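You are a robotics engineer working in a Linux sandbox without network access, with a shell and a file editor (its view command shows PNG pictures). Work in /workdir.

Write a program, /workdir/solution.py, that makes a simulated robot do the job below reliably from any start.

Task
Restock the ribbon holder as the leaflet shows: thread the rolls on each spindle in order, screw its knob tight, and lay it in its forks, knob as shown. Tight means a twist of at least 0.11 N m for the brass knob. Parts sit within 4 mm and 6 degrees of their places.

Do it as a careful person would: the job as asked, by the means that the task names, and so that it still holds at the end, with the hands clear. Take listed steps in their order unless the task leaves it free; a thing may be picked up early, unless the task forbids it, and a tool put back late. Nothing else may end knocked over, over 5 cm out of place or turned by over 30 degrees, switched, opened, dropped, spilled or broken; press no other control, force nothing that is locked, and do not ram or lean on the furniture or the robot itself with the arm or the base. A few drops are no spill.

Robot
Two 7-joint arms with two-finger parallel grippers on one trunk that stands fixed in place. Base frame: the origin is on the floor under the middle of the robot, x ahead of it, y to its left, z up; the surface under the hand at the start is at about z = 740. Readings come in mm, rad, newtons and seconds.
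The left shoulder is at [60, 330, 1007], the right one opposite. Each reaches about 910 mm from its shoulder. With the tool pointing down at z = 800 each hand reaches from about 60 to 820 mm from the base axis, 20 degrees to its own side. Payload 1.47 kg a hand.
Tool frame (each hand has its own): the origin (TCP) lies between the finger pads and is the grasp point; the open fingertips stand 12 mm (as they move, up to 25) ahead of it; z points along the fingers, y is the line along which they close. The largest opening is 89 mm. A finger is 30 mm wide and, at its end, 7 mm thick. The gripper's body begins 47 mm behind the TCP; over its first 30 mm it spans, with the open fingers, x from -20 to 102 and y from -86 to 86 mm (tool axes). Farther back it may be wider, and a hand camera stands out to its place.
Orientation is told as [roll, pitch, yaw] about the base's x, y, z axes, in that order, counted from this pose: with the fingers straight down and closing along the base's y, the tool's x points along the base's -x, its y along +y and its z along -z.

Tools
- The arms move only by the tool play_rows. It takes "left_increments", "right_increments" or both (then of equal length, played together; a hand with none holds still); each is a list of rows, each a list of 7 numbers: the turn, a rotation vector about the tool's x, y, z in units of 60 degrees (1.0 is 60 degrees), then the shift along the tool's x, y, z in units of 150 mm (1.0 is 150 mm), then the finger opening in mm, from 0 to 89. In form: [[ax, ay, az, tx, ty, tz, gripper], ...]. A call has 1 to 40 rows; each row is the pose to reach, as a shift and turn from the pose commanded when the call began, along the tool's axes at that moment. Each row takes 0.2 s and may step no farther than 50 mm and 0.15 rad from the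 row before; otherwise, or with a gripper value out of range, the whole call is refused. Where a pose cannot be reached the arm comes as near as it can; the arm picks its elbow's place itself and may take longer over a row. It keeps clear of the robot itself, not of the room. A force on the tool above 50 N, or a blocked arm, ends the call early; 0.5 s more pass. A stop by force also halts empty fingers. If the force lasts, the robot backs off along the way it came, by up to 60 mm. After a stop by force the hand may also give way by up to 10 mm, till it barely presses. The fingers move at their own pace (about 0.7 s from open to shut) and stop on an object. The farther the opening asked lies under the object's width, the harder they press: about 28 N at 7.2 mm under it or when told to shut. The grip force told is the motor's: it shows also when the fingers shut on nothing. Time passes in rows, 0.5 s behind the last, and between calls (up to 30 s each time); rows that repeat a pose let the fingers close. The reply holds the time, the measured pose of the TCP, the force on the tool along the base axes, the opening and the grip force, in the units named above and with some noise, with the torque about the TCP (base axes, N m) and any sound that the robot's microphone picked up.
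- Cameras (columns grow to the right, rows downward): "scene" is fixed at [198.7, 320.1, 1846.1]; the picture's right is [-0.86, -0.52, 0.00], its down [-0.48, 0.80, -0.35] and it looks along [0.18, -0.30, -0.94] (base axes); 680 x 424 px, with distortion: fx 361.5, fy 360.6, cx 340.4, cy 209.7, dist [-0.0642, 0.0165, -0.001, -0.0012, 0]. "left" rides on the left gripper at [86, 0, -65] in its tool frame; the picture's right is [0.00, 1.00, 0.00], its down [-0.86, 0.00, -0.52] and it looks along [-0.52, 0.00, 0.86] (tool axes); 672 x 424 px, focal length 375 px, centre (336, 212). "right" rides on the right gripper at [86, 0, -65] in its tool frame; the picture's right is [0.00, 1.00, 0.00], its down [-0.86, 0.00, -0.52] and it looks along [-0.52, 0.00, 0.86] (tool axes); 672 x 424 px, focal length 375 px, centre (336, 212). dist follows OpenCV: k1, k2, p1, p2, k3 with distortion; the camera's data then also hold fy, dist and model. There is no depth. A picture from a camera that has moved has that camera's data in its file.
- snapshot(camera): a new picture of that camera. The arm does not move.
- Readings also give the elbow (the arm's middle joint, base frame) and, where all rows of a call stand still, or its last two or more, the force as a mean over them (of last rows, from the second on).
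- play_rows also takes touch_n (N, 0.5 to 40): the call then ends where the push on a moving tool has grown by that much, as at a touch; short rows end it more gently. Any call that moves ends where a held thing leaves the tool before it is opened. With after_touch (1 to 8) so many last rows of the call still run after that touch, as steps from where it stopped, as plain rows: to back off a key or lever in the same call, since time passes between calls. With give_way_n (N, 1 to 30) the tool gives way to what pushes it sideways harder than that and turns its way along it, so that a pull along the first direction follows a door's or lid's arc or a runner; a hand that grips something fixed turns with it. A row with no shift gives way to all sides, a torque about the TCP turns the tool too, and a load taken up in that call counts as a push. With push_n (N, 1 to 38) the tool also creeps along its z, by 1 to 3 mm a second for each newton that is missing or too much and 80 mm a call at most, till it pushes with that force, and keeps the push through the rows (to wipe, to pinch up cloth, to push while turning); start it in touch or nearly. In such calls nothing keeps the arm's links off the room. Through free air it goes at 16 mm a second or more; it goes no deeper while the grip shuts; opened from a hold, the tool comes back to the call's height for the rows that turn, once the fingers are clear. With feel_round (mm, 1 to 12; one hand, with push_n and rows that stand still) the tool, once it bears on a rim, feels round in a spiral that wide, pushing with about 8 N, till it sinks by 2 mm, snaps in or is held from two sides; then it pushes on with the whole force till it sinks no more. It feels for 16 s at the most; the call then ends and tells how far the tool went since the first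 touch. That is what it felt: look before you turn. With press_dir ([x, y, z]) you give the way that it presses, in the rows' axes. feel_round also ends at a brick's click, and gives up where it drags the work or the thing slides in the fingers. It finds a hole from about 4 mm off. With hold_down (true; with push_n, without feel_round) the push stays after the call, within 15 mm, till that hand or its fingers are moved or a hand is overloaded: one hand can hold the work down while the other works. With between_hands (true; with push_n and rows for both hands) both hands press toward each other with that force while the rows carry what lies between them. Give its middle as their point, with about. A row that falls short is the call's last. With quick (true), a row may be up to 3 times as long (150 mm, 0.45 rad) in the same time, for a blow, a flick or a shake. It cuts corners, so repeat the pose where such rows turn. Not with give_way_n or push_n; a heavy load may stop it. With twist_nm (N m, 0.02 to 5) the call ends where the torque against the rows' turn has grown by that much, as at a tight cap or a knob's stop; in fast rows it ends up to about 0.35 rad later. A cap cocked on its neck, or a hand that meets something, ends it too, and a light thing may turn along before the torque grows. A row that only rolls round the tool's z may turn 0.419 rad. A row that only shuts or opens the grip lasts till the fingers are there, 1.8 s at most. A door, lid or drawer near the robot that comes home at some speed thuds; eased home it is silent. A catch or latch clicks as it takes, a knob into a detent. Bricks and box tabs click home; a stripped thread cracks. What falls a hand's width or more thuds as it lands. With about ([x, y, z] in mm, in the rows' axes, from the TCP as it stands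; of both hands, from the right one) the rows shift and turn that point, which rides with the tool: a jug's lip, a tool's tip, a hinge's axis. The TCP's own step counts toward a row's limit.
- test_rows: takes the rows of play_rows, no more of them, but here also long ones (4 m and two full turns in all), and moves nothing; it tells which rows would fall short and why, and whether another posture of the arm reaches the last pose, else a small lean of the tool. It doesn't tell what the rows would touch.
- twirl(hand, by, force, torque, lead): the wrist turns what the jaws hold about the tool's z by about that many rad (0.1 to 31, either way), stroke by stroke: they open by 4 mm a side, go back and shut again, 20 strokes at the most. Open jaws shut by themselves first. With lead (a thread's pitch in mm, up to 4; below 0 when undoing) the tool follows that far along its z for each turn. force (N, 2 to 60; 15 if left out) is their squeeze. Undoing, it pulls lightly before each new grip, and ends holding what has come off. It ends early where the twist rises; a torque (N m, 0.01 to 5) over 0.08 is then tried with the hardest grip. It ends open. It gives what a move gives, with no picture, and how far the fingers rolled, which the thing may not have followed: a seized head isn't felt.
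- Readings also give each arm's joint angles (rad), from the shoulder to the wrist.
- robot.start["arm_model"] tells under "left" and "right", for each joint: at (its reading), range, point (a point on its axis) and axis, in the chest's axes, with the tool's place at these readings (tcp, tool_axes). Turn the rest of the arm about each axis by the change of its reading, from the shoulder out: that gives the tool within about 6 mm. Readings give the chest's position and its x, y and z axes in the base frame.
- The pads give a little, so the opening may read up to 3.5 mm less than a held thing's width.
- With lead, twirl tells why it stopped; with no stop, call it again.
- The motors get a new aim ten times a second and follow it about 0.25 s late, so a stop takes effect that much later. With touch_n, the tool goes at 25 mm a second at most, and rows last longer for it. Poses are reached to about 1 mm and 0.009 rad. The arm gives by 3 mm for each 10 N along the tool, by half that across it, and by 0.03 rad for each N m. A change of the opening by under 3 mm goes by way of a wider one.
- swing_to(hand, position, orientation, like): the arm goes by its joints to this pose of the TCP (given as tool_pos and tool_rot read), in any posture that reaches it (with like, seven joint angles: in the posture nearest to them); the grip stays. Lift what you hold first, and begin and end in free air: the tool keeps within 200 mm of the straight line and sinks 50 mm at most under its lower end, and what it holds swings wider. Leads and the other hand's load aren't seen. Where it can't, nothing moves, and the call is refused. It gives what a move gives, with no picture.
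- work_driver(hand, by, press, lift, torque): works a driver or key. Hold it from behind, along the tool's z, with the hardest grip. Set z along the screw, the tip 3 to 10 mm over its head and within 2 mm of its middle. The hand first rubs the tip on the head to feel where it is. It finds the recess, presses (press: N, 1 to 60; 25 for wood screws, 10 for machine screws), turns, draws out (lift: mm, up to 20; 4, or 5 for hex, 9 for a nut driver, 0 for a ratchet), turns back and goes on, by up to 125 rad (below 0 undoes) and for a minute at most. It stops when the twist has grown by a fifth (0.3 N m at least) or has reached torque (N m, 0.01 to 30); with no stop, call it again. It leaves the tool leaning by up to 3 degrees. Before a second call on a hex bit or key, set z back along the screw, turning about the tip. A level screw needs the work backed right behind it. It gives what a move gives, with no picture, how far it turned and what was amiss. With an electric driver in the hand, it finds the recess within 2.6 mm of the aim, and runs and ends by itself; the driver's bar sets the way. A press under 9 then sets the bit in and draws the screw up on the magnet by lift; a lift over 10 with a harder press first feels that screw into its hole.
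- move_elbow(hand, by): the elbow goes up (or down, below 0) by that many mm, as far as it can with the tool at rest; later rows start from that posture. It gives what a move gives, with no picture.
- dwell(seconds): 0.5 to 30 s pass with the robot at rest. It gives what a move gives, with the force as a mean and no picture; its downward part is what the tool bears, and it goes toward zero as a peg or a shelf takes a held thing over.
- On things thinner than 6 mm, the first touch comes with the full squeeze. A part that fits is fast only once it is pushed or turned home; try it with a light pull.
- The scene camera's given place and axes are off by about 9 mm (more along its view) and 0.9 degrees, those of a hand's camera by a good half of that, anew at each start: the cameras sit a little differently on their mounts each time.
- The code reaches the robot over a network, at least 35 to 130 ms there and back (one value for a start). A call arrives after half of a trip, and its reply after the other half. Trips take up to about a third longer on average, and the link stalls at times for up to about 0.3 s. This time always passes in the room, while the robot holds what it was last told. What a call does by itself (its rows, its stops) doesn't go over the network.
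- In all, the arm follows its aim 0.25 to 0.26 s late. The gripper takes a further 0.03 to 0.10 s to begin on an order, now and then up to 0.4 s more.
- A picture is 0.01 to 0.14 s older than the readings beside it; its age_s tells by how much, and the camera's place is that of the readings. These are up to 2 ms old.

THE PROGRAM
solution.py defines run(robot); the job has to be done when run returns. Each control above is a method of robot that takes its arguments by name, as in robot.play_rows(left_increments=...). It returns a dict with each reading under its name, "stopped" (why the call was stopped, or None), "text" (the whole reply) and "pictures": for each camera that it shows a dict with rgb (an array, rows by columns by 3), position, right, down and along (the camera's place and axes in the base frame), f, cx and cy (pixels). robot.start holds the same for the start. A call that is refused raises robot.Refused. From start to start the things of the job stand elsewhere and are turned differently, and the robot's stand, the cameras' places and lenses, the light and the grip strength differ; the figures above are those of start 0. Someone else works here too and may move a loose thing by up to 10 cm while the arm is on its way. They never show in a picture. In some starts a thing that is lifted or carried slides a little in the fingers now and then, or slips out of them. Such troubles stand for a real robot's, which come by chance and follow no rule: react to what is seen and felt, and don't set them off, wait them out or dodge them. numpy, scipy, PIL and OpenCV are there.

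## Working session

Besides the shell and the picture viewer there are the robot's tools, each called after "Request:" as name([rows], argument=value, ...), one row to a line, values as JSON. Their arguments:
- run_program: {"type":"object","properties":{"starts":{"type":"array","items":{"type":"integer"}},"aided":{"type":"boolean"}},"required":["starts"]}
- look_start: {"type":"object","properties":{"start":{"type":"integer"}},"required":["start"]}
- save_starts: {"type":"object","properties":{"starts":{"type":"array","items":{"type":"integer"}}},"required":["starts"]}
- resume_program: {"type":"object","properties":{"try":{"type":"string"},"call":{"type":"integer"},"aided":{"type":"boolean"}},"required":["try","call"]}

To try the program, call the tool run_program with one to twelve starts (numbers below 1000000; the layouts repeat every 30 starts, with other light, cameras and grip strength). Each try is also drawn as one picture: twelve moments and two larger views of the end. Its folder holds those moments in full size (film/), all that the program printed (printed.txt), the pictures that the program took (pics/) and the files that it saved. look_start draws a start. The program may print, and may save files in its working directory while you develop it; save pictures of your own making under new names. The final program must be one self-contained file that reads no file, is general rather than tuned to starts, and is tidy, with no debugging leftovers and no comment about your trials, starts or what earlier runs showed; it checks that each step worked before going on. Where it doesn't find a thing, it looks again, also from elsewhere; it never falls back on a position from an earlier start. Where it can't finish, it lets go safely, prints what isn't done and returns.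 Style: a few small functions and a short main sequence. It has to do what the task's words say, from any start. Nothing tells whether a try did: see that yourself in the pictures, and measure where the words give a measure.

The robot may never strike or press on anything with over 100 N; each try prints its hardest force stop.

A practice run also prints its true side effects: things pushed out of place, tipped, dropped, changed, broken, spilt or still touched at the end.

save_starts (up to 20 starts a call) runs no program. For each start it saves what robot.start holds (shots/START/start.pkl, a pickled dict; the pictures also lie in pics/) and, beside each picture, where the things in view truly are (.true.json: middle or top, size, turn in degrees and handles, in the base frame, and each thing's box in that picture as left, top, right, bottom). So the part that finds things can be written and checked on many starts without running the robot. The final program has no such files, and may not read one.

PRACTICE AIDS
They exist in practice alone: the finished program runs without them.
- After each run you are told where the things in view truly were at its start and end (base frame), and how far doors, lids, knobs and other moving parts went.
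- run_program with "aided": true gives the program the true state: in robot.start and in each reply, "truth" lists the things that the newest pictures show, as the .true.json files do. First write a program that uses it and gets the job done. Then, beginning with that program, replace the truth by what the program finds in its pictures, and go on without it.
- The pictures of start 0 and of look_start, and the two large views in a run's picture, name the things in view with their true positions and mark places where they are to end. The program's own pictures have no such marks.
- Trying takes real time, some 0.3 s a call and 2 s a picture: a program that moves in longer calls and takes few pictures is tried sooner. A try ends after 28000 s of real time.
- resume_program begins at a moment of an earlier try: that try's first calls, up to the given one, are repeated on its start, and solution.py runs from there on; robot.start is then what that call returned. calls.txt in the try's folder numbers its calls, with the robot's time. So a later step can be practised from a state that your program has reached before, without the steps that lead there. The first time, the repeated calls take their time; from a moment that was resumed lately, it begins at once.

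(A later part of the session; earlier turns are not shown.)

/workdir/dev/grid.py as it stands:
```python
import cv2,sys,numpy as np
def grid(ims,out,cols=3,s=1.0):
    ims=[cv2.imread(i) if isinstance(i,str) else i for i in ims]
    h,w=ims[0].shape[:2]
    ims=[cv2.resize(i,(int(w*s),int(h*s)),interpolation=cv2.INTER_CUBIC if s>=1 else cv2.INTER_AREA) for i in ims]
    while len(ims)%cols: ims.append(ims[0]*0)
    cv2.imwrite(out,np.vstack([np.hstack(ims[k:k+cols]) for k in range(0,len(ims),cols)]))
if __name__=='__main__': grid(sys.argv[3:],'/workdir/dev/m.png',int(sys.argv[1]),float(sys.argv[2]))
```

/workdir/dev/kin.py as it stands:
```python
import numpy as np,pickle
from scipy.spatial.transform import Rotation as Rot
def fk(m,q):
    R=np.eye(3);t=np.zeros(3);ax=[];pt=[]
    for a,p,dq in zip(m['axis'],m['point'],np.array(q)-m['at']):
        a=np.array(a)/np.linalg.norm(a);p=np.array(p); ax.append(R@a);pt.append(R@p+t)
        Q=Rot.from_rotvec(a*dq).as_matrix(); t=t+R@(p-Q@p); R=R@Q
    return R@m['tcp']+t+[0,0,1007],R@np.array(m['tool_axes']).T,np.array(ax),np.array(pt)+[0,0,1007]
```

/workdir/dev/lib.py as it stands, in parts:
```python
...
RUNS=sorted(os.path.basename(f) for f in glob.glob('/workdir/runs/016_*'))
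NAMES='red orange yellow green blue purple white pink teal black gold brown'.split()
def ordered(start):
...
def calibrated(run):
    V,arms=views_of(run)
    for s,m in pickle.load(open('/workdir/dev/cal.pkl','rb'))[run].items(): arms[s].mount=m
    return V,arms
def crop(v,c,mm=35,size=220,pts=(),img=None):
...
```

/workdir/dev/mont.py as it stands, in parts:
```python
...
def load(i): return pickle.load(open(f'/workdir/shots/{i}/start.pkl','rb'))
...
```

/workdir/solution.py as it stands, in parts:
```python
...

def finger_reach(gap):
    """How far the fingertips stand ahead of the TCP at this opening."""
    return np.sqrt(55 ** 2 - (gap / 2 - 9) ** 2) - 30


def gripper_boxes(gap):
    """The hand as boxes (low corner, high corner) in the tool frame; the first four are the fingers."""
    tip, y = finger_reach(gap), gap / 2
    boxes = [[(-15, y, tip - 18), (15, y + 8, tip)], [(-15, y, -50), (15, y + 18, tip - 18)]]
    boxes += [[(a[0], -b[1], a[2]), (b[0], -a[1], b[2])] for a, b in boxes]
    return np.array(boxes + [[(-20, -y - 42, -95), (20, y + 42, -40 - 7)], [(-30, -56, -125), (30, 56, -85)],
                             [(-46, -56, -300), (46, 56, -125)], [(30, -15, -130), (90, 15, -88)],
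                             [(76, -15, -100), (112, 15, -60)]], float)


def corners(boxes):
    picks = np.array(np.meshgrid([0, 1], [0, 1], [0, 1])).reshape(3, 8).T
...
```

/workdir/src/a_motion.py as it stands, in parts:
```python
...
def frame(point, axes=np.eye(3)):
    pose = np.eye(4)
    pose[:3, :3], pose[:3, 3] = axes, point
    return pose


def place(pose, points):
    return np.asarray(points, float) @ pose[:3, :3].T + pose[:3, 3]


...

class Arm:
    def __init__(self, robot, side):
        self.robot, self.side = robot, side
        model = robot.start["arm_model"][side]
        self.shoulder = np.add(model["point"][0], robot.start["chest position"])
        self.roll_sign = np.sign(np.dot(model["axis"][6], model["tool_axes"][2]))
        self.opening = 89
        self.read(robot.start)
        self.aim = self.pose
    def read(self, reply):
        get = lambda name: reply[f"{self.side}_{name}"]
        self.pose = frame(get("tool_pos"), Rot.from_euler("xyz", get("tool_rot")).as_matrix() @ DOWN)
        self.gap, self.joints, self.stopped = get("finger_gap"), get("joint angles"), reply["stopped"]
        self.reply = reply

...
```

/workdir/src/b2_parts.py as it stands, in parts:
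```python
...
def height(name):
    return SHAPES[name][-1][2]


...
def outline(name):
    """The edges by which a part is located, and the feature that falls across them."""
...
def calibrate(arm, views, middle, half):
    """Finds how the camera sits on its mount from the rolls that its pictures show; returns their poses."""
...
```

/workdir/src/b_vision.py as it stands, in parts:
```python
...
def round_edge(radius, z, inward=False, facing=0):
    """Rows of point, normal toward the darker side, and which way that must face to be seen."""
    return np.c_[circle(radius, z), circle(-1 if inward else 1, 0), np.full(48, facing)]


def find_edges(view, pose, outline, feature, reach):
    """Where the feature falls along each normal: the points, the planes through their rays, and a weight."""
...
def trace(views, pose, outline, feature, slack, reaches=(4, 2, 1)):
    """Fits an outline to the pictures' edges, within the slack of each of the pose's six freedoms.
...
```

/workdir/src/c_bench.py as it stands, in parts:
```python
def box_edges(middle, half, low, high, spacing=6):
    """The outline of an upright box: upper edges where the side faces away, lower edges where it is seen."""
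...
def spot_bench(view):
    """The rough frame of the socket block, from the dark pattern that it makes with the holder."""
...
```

View /workdir/dev/m.png

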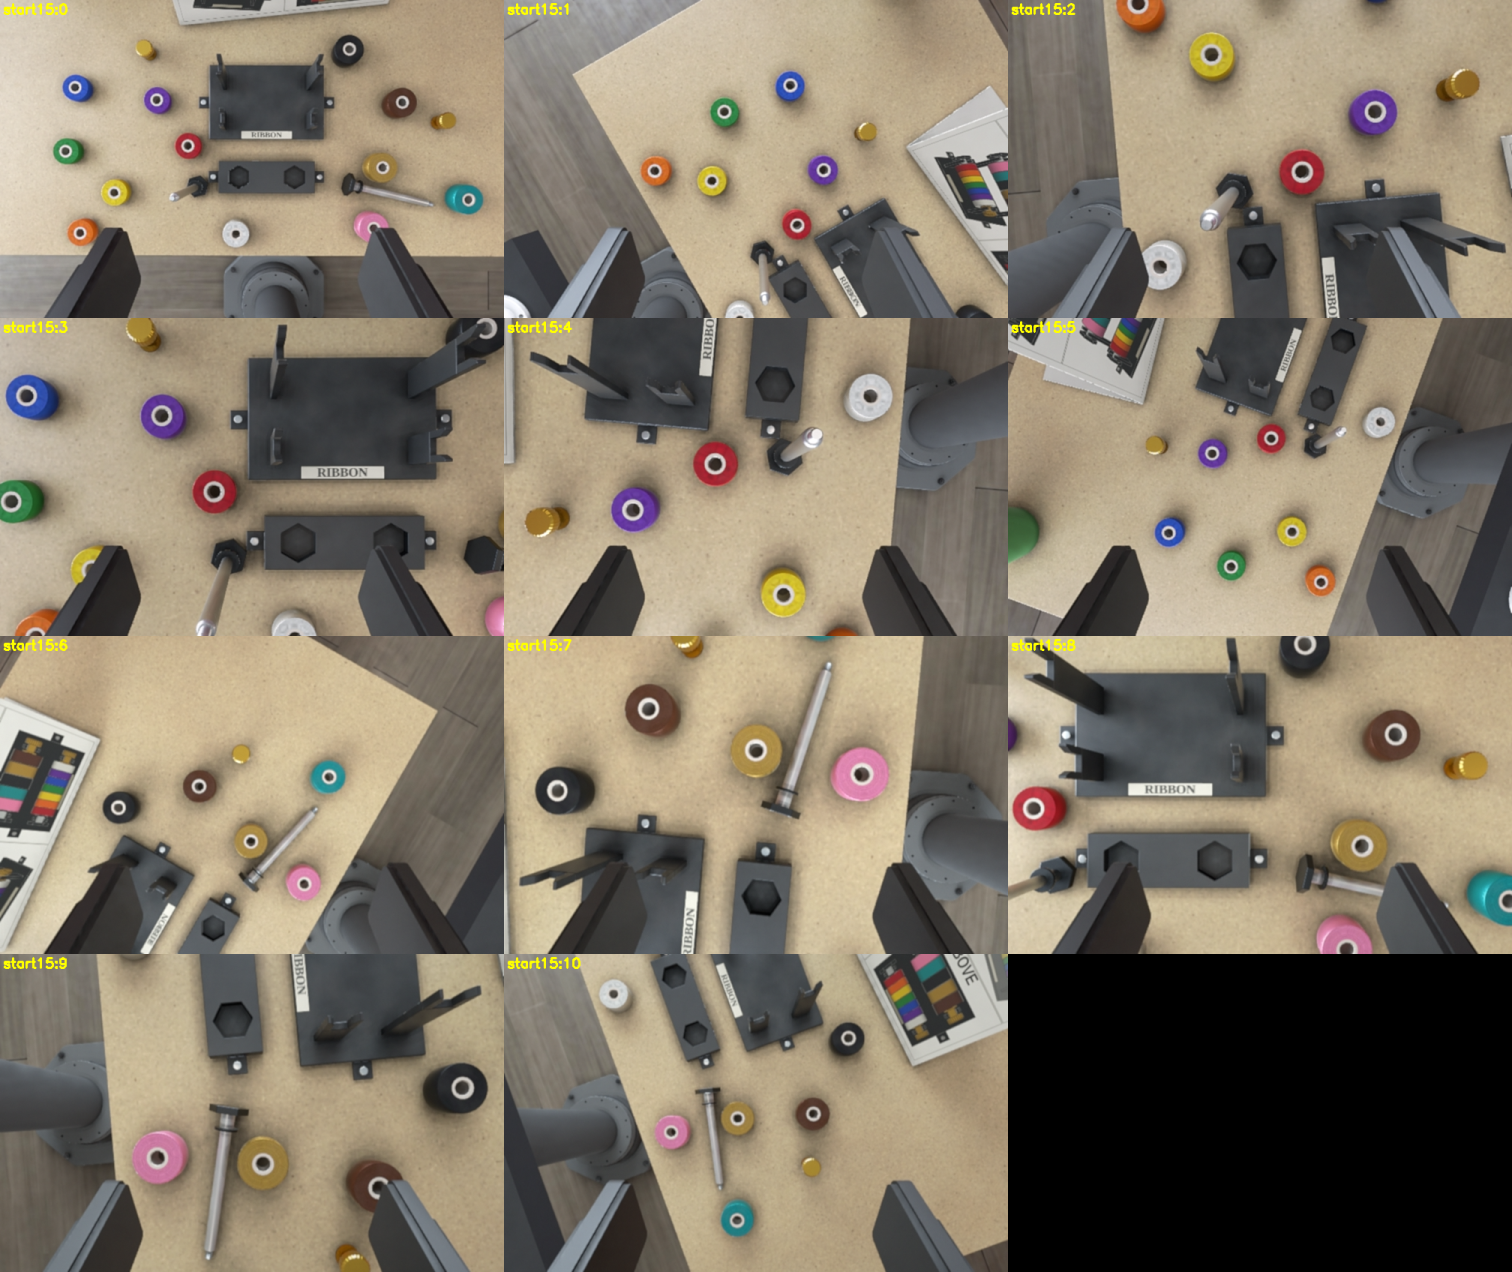

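```bash
cd /workdir/dev; cat > w1.py <<'E'
from lib import *
ims=[]
for run in ['016_start11','016_start26','016_start24','016_start36','016_start38']:
    V,arms=calibrated(run); T=ordered(int(run.split('start')[1]))
    for t in T:
        if 'spindle' in t['name']:
            c=np.array(t['centre']); tip=np.r_[c[:2],t['foot_top_z'][1]-6]; row=[]
            for v in V:
                im=crop(v,tip,28,120)
                if im is not None: row.append(im)
            row=(row+[row[0]*0]*8)[:6]
            r2=[]
            for v in V:
                im=crop(v,np.r_[c[:2],755],45,120)
                if im is not None: r2.append(im)
            ims+=row+(r2+[row[0]*0]*8)[:7]
montage(ims,'m.png',13)
E
python3 w1.py; cat reach.py | head -40; ls ../runs/01[0-4]*
```

```text
import pickle,numpy as np,glob,sys
sys.path.insert(0,'dev')
from kin import fk
for f in ['runs/014_start13/log.pkl','runs/013_start13/log.pkl']+glob.glob('runs/00[6-9]*/log.pkl'):
    st=pickle.load(open('shots/%s/start.pkl'%f.split('start')[1].split('/')[0],'rb'))
    print(f)
    for h,p,R,(pm,Rm),q in pickle.load(open(f,'rb')):
        S=np.array([60,330 if h=='left' else -330,1007]); W=p-247*R[:,2]; d=W-S; a=d@R[:,2]; b=np.linalg.norm(d-a*R[:,2])
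        V=np.hypot(a,b-76)
        _,_,ax,pt=fk(st['arm_model'][h],q)
        if V>600 or V<300 or R[2,2]>-.7: print(h,p.round(),'V',V.round(),'true V',np.linalg.norm(pt[4]-S).round(),pt[4].round(),'W',W.round(),'err',np.linalg.norm(pm-p).round(1),np.round(q,2))
../runs/010_start3:
calls.txt
film.png
log.pkl
printed.txt
shots.pkl
solution.py

../runs/011_start3:
calls.txt
film.png
log.pkl
printed.txt
shots.pkl
solution.py

../runs/012_start3:
calls.txt
film.png
log.pkl
printed.txt
shots.pkl
solution.py

../runs/013_start13:
calls.txt
film.png
log.pkl
printed.txt
shots.pkl
solution.py

../runs/014_start13:
calls.txt
film.png
log.pkl
printed.txt
shots.pkl
solution.py
```

View /workdir/dev/m.png

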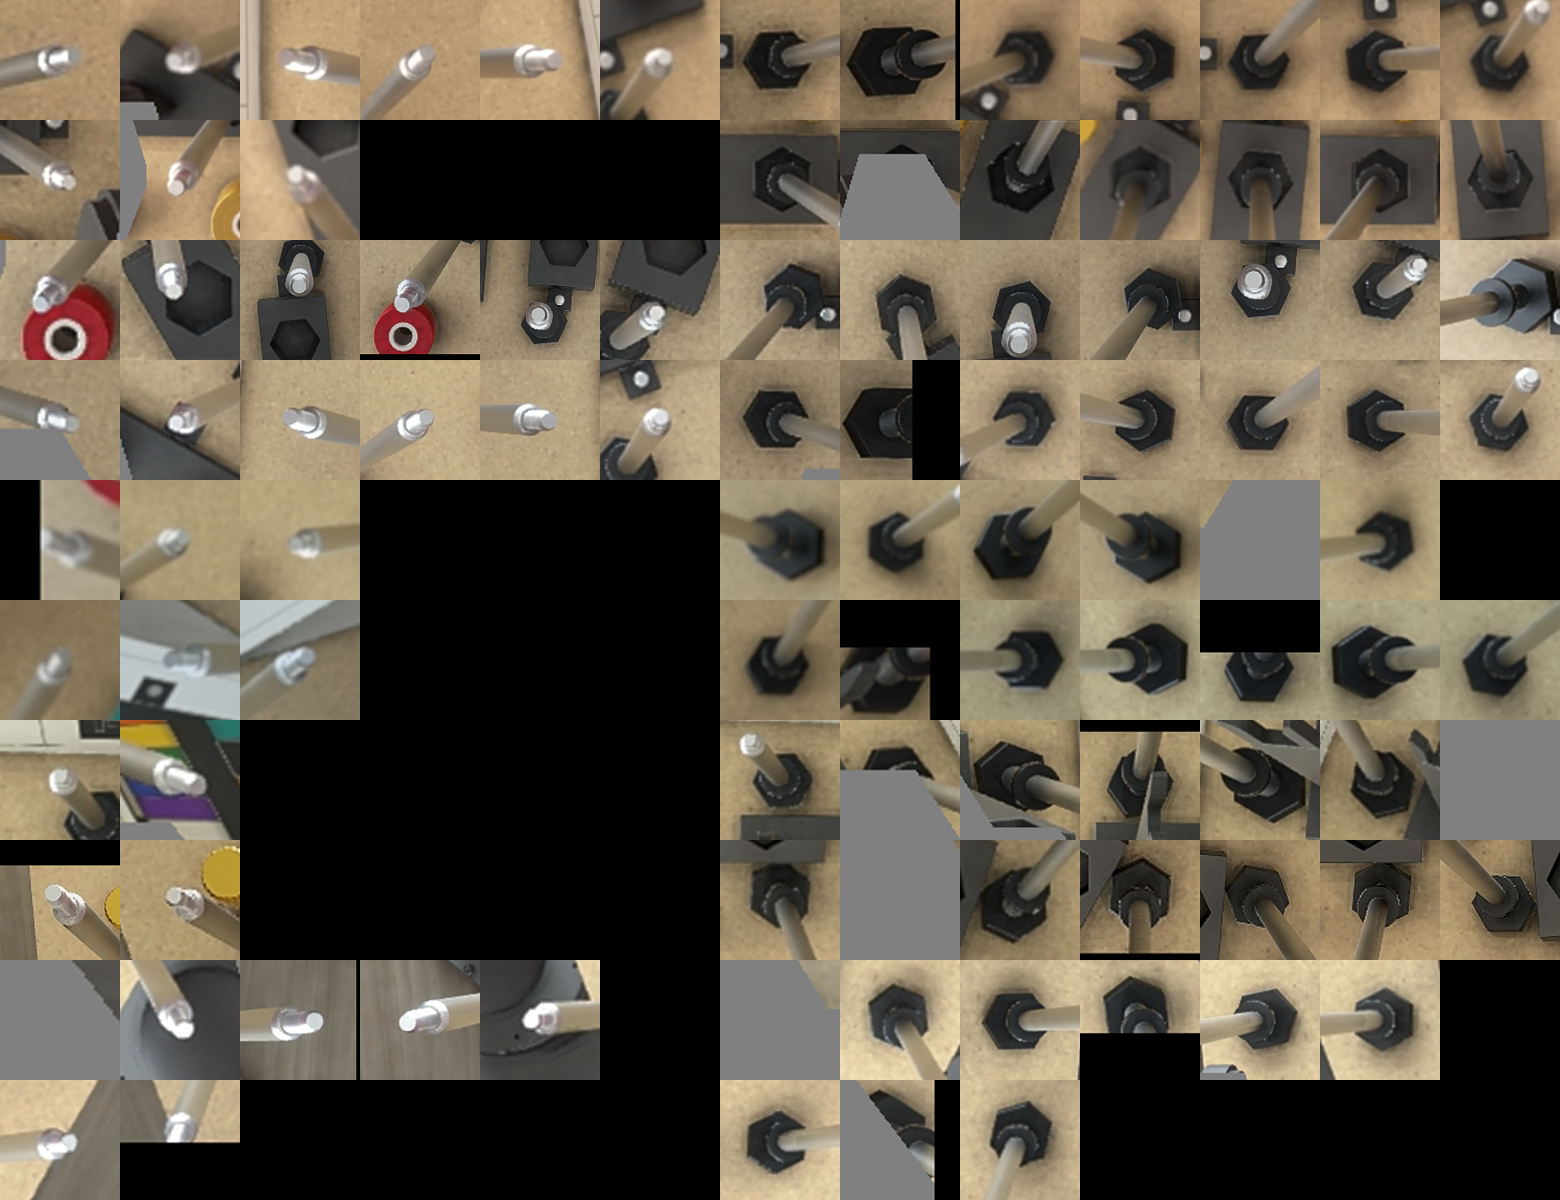

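```bash
cd /workdir/dev; grep -rh "test_rows" ../runs/*/calls.txt | head -3; grep -rh -i -A3 "would" ../runs/*/printed.txt | head -12; cat > w2.py <<'E'
from lib import *
np.set_printoptions(suppress=True,linewidth=200,precision=1)
def plate_edges(middle, half, high):
    rows=box_edges(middle,half,0,high)
    return rows[(abs(rows[:,0]-middle[0])>18)|(rows[:,4]==0)]
def ring(x,y,r,z):
    o=round_edge(r,z)[::4].copy(); o[:,:2]+=[x,y]; return o
def OUT(bh=(32,93),hh=(75,114)): return np.r_[plate_edges((0,0),bh,16),plate_edges((150,0),hh,8)]
R=[]
for run in RUNS:
    V,arms=calibrated(run); sc,B=spot_bench(V[0]); o=[]; T=ordered(int(run.split('start')[1])); Rl=[t for t in T if 'roll' in t['name']]
    for s,a in arms.items():
        v=[x for x in V if x.arm is a]
        rolls=calibrate(a,v,place(B,[80,0,0])[:2],(270,540)); E=np.array([p[:2,3]-Rl[NAMES.index(n)]['centre'][:2] for n,p in rolls.items()]).mean(0)
        b,sh=trace(v,B,OUT(),darkness,(9,9,0,0,0,.1),(14,6,2,1))
        o+=[b[:2,3],b[:2,3]-E,round(b[1,0]*1e3,1),round(sh,2),'|']
        O=OUT(); res=[]
        for part in (O[:,0]<50,O[:,0]>50):
            for k in (0,1):
                for sg in (-1,1):
                  for fa in(-1,1):
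                    Q=O[part&(O[:,3+k]==sg)&(O[:,6]==fa)]; e=[]
                    for x in v:
                        l,f,pl,w,px=find_edges(x,b,Q,darkness,3); loc=place(np.linalg.inv(b),f); e+=list(sg*(loc-l)[w*px>.1,k])
                    res.append(np.median(e) if len(e)>4 else np.nan)
        R.append(res)
    print(run[4:],*o)
print(np.nanmedian(R,0).reshape(2,2,2,2)); print(np.nanstd(R,0))
E
python3 w2.py
```

```text
start11 [520.7  19.2] [520.   20.7] -5.3 0.85 | [520.2  19. ] [520.2  19.4] 3.0 0.72 |
start15 [571.1  71.8] [569.8  71. ] -5.8 0.83 | [569.9  69.7] [569.3  69.4] 3.1 0.85 |
start24 [520.  171.8] [520.  171.1] -3.9 0.78 | [519.7 168.1] [519.7 168.6] 8.2 0.85 |
start26 [419.8  68. ] [420.1  68.9] 1.3 0.82 | [420.8  69.2] [421.1  69.2] -2.3 0.8 |
start36 [420.5  69.3] [419.8  69.5] -2.4 0.9 | [420.5  70. ] [419.5  69.1] 1.7 0.87 |
start37 [570.4  19.9] [569.8  19.9] -2.7 0.8 | [570.3  18.7] [570.1  19.3] 1.8 0.87 |
start38 [520.6 -28.4] [521.2 -29.6] 0.4 0.68 | [519.8 -30.5] [520.6 -30.7] -1.0 0.8 |
start39 [521.7 120.3] [520.6 120.2] -0.4 0.83 | [519.9 119.2] [520.1 118.9] 3.8 0.79 |
start4 [619.4  69.9] [620.2  69.6] 0.9 0.82 | [619.8  68.7] [619.8  68.5] 6.5 0.79 |
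[[[[-0.1  nan]
   [-0.2 -0.7]]

  [[ 1.9  1.3]
   [ 1.8  1.2]]]


 [[[ 0.1 -0.2]
   [-1.2  nan]]

  [[ 0.2 -0.1]
   [-0.4 -0.3]]]]
[0.2 nan 0.2 0.4 0.4 0.5 0.5 0.6 0.2 0.3 0.5 nan 0.2 0.1 0.4 0.7]/workdir/dev/w2.py:28: RuntimeWarning: All-NaN slice encountered
  print(np.nanmedian(R,0).reshape(2,2,2,2)); print(np.nanstd(R,0))
numpy/lib/_nanfunctions_impl.py:2015: RuntimeWarning: Degrees of freedom <= 0 for slice.
  var = nanvar(a, axis=axis, dtype=dtype, out=out, ddof=ddof,
```

```bash
cd /workdir; mkdir -p old; cp -r src old/src1; cat > src/b_vision.py <<'E'


def corners(boxes):
    picks = np.array(np.meshgrid([0, 1], [0, 1], [0, 1])).reshape(3, 8).T
    return np.where(picks, boxes[:, None, 1], boxes[:, None, 0])


def twist(pose, six):
    """A pose shifted and turned a little, along its own axes."""
    return pose @ frame(six[:3], Rot.from_rotvec(six[3:]).as_matrix())


class View:
    """A hand camera's picture; what the fingers hide is NaN."""

    def __init__(self, picture, arm):
        axes = np.array([picture["right"], picture["down"], picture["along"]]).T
        self.told, self.arm = frame(picture["position"], Rot.from_matrix(axes).as_matrix()), arm
        self.f, self.centre = picture["f"], np.array([picture["cx"], picture["cy"]]) - 0.5
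        self.image = picture["rgb"].astype(np.float32)
        self.image = self.without(place(arm.pose, corners(gripper_boxes(arm.gap)[:4])), 19)

    @property
    def pose(self):
        return twist(self.told, self.arm.mount)

    def project(self, points, pose=None):
        pose = self.pose if pose is None else pose
        local = (points - pose[:3, 3]) @ pose[:3, :3]
        return np.clip(local[..., :2] / np.maximum(local[..., 2:], 1) * self.f + self.centre, -9999, 9999)

    def hit(self, point, z):
        """Where the ray through a point meets this height."""
        eye = self.pose[:3, 3]
        return eye + (point - eye) * (z - eye[2]) / (point[2] - eye[2])

    def without(self, solids, margin=7):
        """The picture with convex solids blanked out."""
        hidden = np.zeros(self.image.shape[:2], np.uint8)
        for points in solids:
            cv2.fillConvexPoly(hidden, cv2.convexHull(self.project(points).astype(np.int32)), 1)
        return np.where(cv2.dilate(hidden, np.ones((margin, margin)))[..., None], np.float32("nan"), self.image)

    def sample(self, points, image=None):
        """The picture (or a map of its size) at a two-dimensional array of points."""
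        pixels = self.project(points).astype(np.float32)
        return cv2.remap(self.image if image is None else image, pixels[..., 0], pixels[..., 1],
                         cv2.INTER_LINEAR, borderValue=(np.nan,) * 3)


def lightness(colours):
    return np.log(colours.min(-1) + 40)


def darkness(colours):
    return -np.log(np.maximum(colours[..., 0] - 0.6 * colours[..., 2], 0) + 50)


def brassiness(colours):
    return np.log((colours[..., 0] + 20) / (colours[..., 2] + 20))


def tint(colours):
    logs = np.log(colours + 12)
    return logs - logs.mean(-1, keepdims=True)


def circle(radius, z, count=48):
    angles = np.linspace(0, 2 * np.pi, count, endpoint=False)
    return np.c_[radius * np.cos(angles), radius * np.sin(angles), np.full(count, z)]


def round_edge(radius, z, inward=False, facing=0):
    """Rows of point, normal toward the darker side, and which way that must face to be seen."""
    return np.c_[circle(radius, z), circle(-1 if inward else 1, 0), np.full(48, facing)]


def find_edges(view, pose, outline, feature, reach):
    """Where the feature falls along each normal: the points, the planes through their rays, and a weight."""
    points, normals = place(pose, outline[:, :3]), outline[:, 3:6] @ pose[:3, :3].T
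    eye = view.pose[:3, 3]
    pixel = np.linalg.norm(eye - pose[:3, 3]) / view.f
    steps = np.arange(-reach - pixel, reach + pixel * 1.01, pixel / 4)
    profile = feature(view.sample(points[:, None] + steps[:, None] * normals[:, None]))
    fall = np.nan_to_num(cv2.GaussianBlur(profile[:, :-6] - profile[:, 6:], (5, 1), 0))
    best = np.clip(fall.argmax(1), 1, fall.shape[1] - 2)
    a, b, c = (fall[np.arange(len(best)), best + k] for k in (-1, 0, 1))
    offset = steps[best + 3] + pixel / 8 * np.clip((a - c) / np.minimum(a - 2 * b + c, -1e-6), -1, 1)
    found = points + offset[:, None] * normals
    planes = np.cross(found - eye, np.cross(pose[:3, 2], normals))
    planes /= np.linalg.norm(planes, axis=1, keepdims=True)
    seen = (np.sum(normals * (eye - points), 1) * outline[:, 6] >= 0) & ~np.isnan(profile).any(1)
    return outline[seen, :3], found[seen], planes[seen], np.clip(b[seen], 0, 1) / pixel, np.full(seen.sum(), pixel)


def trace(views, pose, outline, feature, slack, reaches=(4, 2, 1)):
    """Fits an outline to the pictures' edges, within the slack of each of the pose's six freedoms.
    Returns the pose and the share of the outline in view that lies on an edge."""
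    six, slack, share = np.zeros(6), np.array(slack, float), 0
    for reach in reaches:
        parts = [find_edges(view, twist(pose, six), outline, feature, reach) for view in views]
        local, found, planes, weight, pixel = (np.concatenate(column) for column in zip(*parts))
        if len(local) < 12:
            return pose, 0
        planes_local = planes @ pose[:3, :3]
        slopes = np.c_[planes_local, np.cross(local, planes_local)] * slack
        for scale in np.geomspace(reach, 0.4 * np.median(pixel), 6):
            miss = np.sum(planes * (found - place(twist(pose, six), local)), 1)
            w = 10 * weight ** 2 / (1 + (miss / scale) ** 2) ** 2
            so_far = six / np.maximum(slack, 1e-9)
            six += slack * np.linalg.solve(slopes.T * w @ slopes + np.eye(6), slopes.T * w @ miss - so_far)
        on_edge = (abs(miss) < 0.7 * pixel + 0.2) & (weight * pixel > 0.08)
        share = on_edge.sum() / max(len(miss), len(outline) / 4)
    return twist(pose, six), share


def top_view(middle, half, z, step=2.0):
    xs, ys = (np.arange(-h, h + 1, step) + m for m, h in zip(middle, half))
    return np.stack(np.meshgrid(xs, ys, [z], indexing="ij"), -1)[:, :, 0]


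def band_mean(image, inner, outer, step=2.0):
    """The mean over a ring round each point of a top view."""
    span = np.arange(-(outer // step), outer // step + 1) * step
    distance = np.hypot(span, span[:, None])
    kernel = ((distance >= inner) & (distance <= outer)).astype(np.float32)
    known = cv2.filter2D(np.isfinite(image).astype(np.float32), -1, kernel)
    total = cv2.filter2D(np.nan_to_num(image), -1, kernel)
    return np.where(known > 0.6 * kernel.sum(), total / (known + 1e-6), np.nan)


def peaks(score, grid, floor, apart=30, most=30):
    score, found = np.nan_to_num(score, nan=-9), []
    while len(found) < most and score.max() > floor:
        point = grid[np.unravel_index(score.argmax(), score.shape)]
        found.append(point)
        score[np.linalg.norm(grid - point, axis=-1) < apart] = -9
    return found
E
python3 - <<'E'
s=open('/workdir/src/a_motion.py').read()
s=s.replace('''class Arm:''','''def finger_reach(gap):
    """How far the fingertips stand ahead of the TCP at this opening."""
    return np.sqrt(55 ** 2 - (gap / 2 - 9) ** 2) - 30


def gripper_boxes(gap):
    """The hand as boxes (low corner, high corner) in the tool frame; the first four are the fingers."""
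    tip, y = finger_reach(gap), gap / 2
    boxes = [[(-15, y, tip - 18), (15, y + 8, tip)], [(-15, y, -50), (15, y + 18, tip - 18)]]
    boxes += [[(a[0], -b[1], a[2]), (b[0], -a[1], b[2])] for a, b in boxes]
    return np.array(boxes + [[(-20, -y - 42, -95), (20, y + 42, -47)], [(-30, -56, -125), (30, 56, -85)],
                             [(-46, -56, -300), (46, 56, -125)], [(30, -15, -130), (90, 15, -88)],
                             [(76, -15, -100), (112, 15, -60)]], float)


class Arm:''')
open('/workdir/src/a_motion.py','w').write(s)
E
cd dev; cat > w3.py <<'E'
from lib import *
np.set_printoptions(suppress=True,linewidth=200,precision=2)
B=pickle.load(open('bench.pkl','rb')); ims=[]
for run in RUNS:
    V,arms=calibrated(run); T=ordered(int(run.split('start')[1])); K=[];S=[];W=[]
    for v in V:
        tb=v.sample(place(B[run],top_view((50,0),(200,500),0,10))).reshape(-1,3); tb=np.nanmedian(tb,0)
        t=np.nanmedian(tint(v.sample(place(B[run],top_view((50,0),(200,500),0,10)))).reshape(-1,3),0)
        for q in T:
            if 'knob' in q['name']:
                c=v.sample(np.r_[q['centre'][:2],773]+circle(8,0)[None])[0]
                if np.isfinite(c).all(): K.append(np.r_[np.median(tint(c),0)-t,np.log(np.median(c,0).sum()/tb.sum())])
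        W.append(np.r_[t,tb])
    K=np.array(K); W=np.array(W)
    print(run[4:],'table',W[1:6,:3].mean(0),W[1:6,:3].std(0),W[6:,:3].mean(0),W[6:,:3].std(0),'knob',np.median(K,0),np.sort(K[:,0]-K[:,2])[:4])
    ks=[q for q in T if 'knob' in q['name']]
    for q in ks[:1]:
        row=[im for im in (crop(v,np.r_[q['centre'][:2],760],35,120) for v in V) if im is not None]
        ims+=(row+[row[0]*0]*8)[:6]
montage(ims,'m.png',12)
E
python3 w3.py 2>&1 | grep -v -i warn
```

```text
start11 table [ 0.17  0.03 -0.2 ] [0.   0.   0.01] [ 0.2   0.03 -0.22] [0. 0. 0.] knob [ 0.29  0.21 -0.5  -0.04] [0.71 0.74 0.74 0.75]
start15 table [ 0.11  0.02 -0.14] [0.01 0.   0.01] [ 0.12  0.03 -0.16] [0. 0. 0.] knob [ 0.31  0.2  -0.5  -0.3 ] [0.72 0.79 0.8  0.8 ]
start24 table [ 0.14  0.05 -0.19] [0. 0. 0.] [ 0.09  0.05 -0.14] [0. 0. 0.] knob [ 0.3   0.2  -0.51 -0.26] [0.65 0.72 0.8  0.81]
start26 table [ 0.12  0.03 -0.16] [0.   0.   0.01] [ 0.14  0.03 -0.17] [0. 0. 0.] knob [ 0.3   0.21 -0.52 -0.18] [0.68 0.73 0.76 0.79]
start36 table [ 0.15  0.05 -0.21] [0. 0. 0.] [ 0.2   0.04 -0.24] [0. 0. 0.] knob [ 0.3   0.22 -0.51  0.02] [0.47 0.72 0.72 0.77]
start37 table [ 0.19  0.03 -0.22] [0. 0. 0.] [ 0.21  0.02 -0.24] [0. 0. 0.] knob [ 0.29  0.21 -0.51 -0.24] [0.71 0.77 0.79 0.8 ]
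start38 table [ 0.07  0.03 -0.11] [0.   0.   0.01] [ 0.13  0.03 -0.16] [0. 0. 0.] knob [ 0.26  0.2  -0.47 -0.02] [0.67 0.69 0.69 0.7 ]
start39 table [ 0.09  0.04 -0.13] [0.02 0.   0.02] [ 0.13  0.03 -0.16] [0. 0. 0.] knob [ 0.24  0.2  -0.45  0.06] [-0.04  0.13  0.23  0.69]
start4 table [ 0.06  0.02 -0.08] [0. 0. 0.] [ 0.11  0.02 -0.13] [0. 0. 0.] knob [ 0.32  0.21 -0.52 -0.23] [0.35 0.6  0.63 0.77]
```

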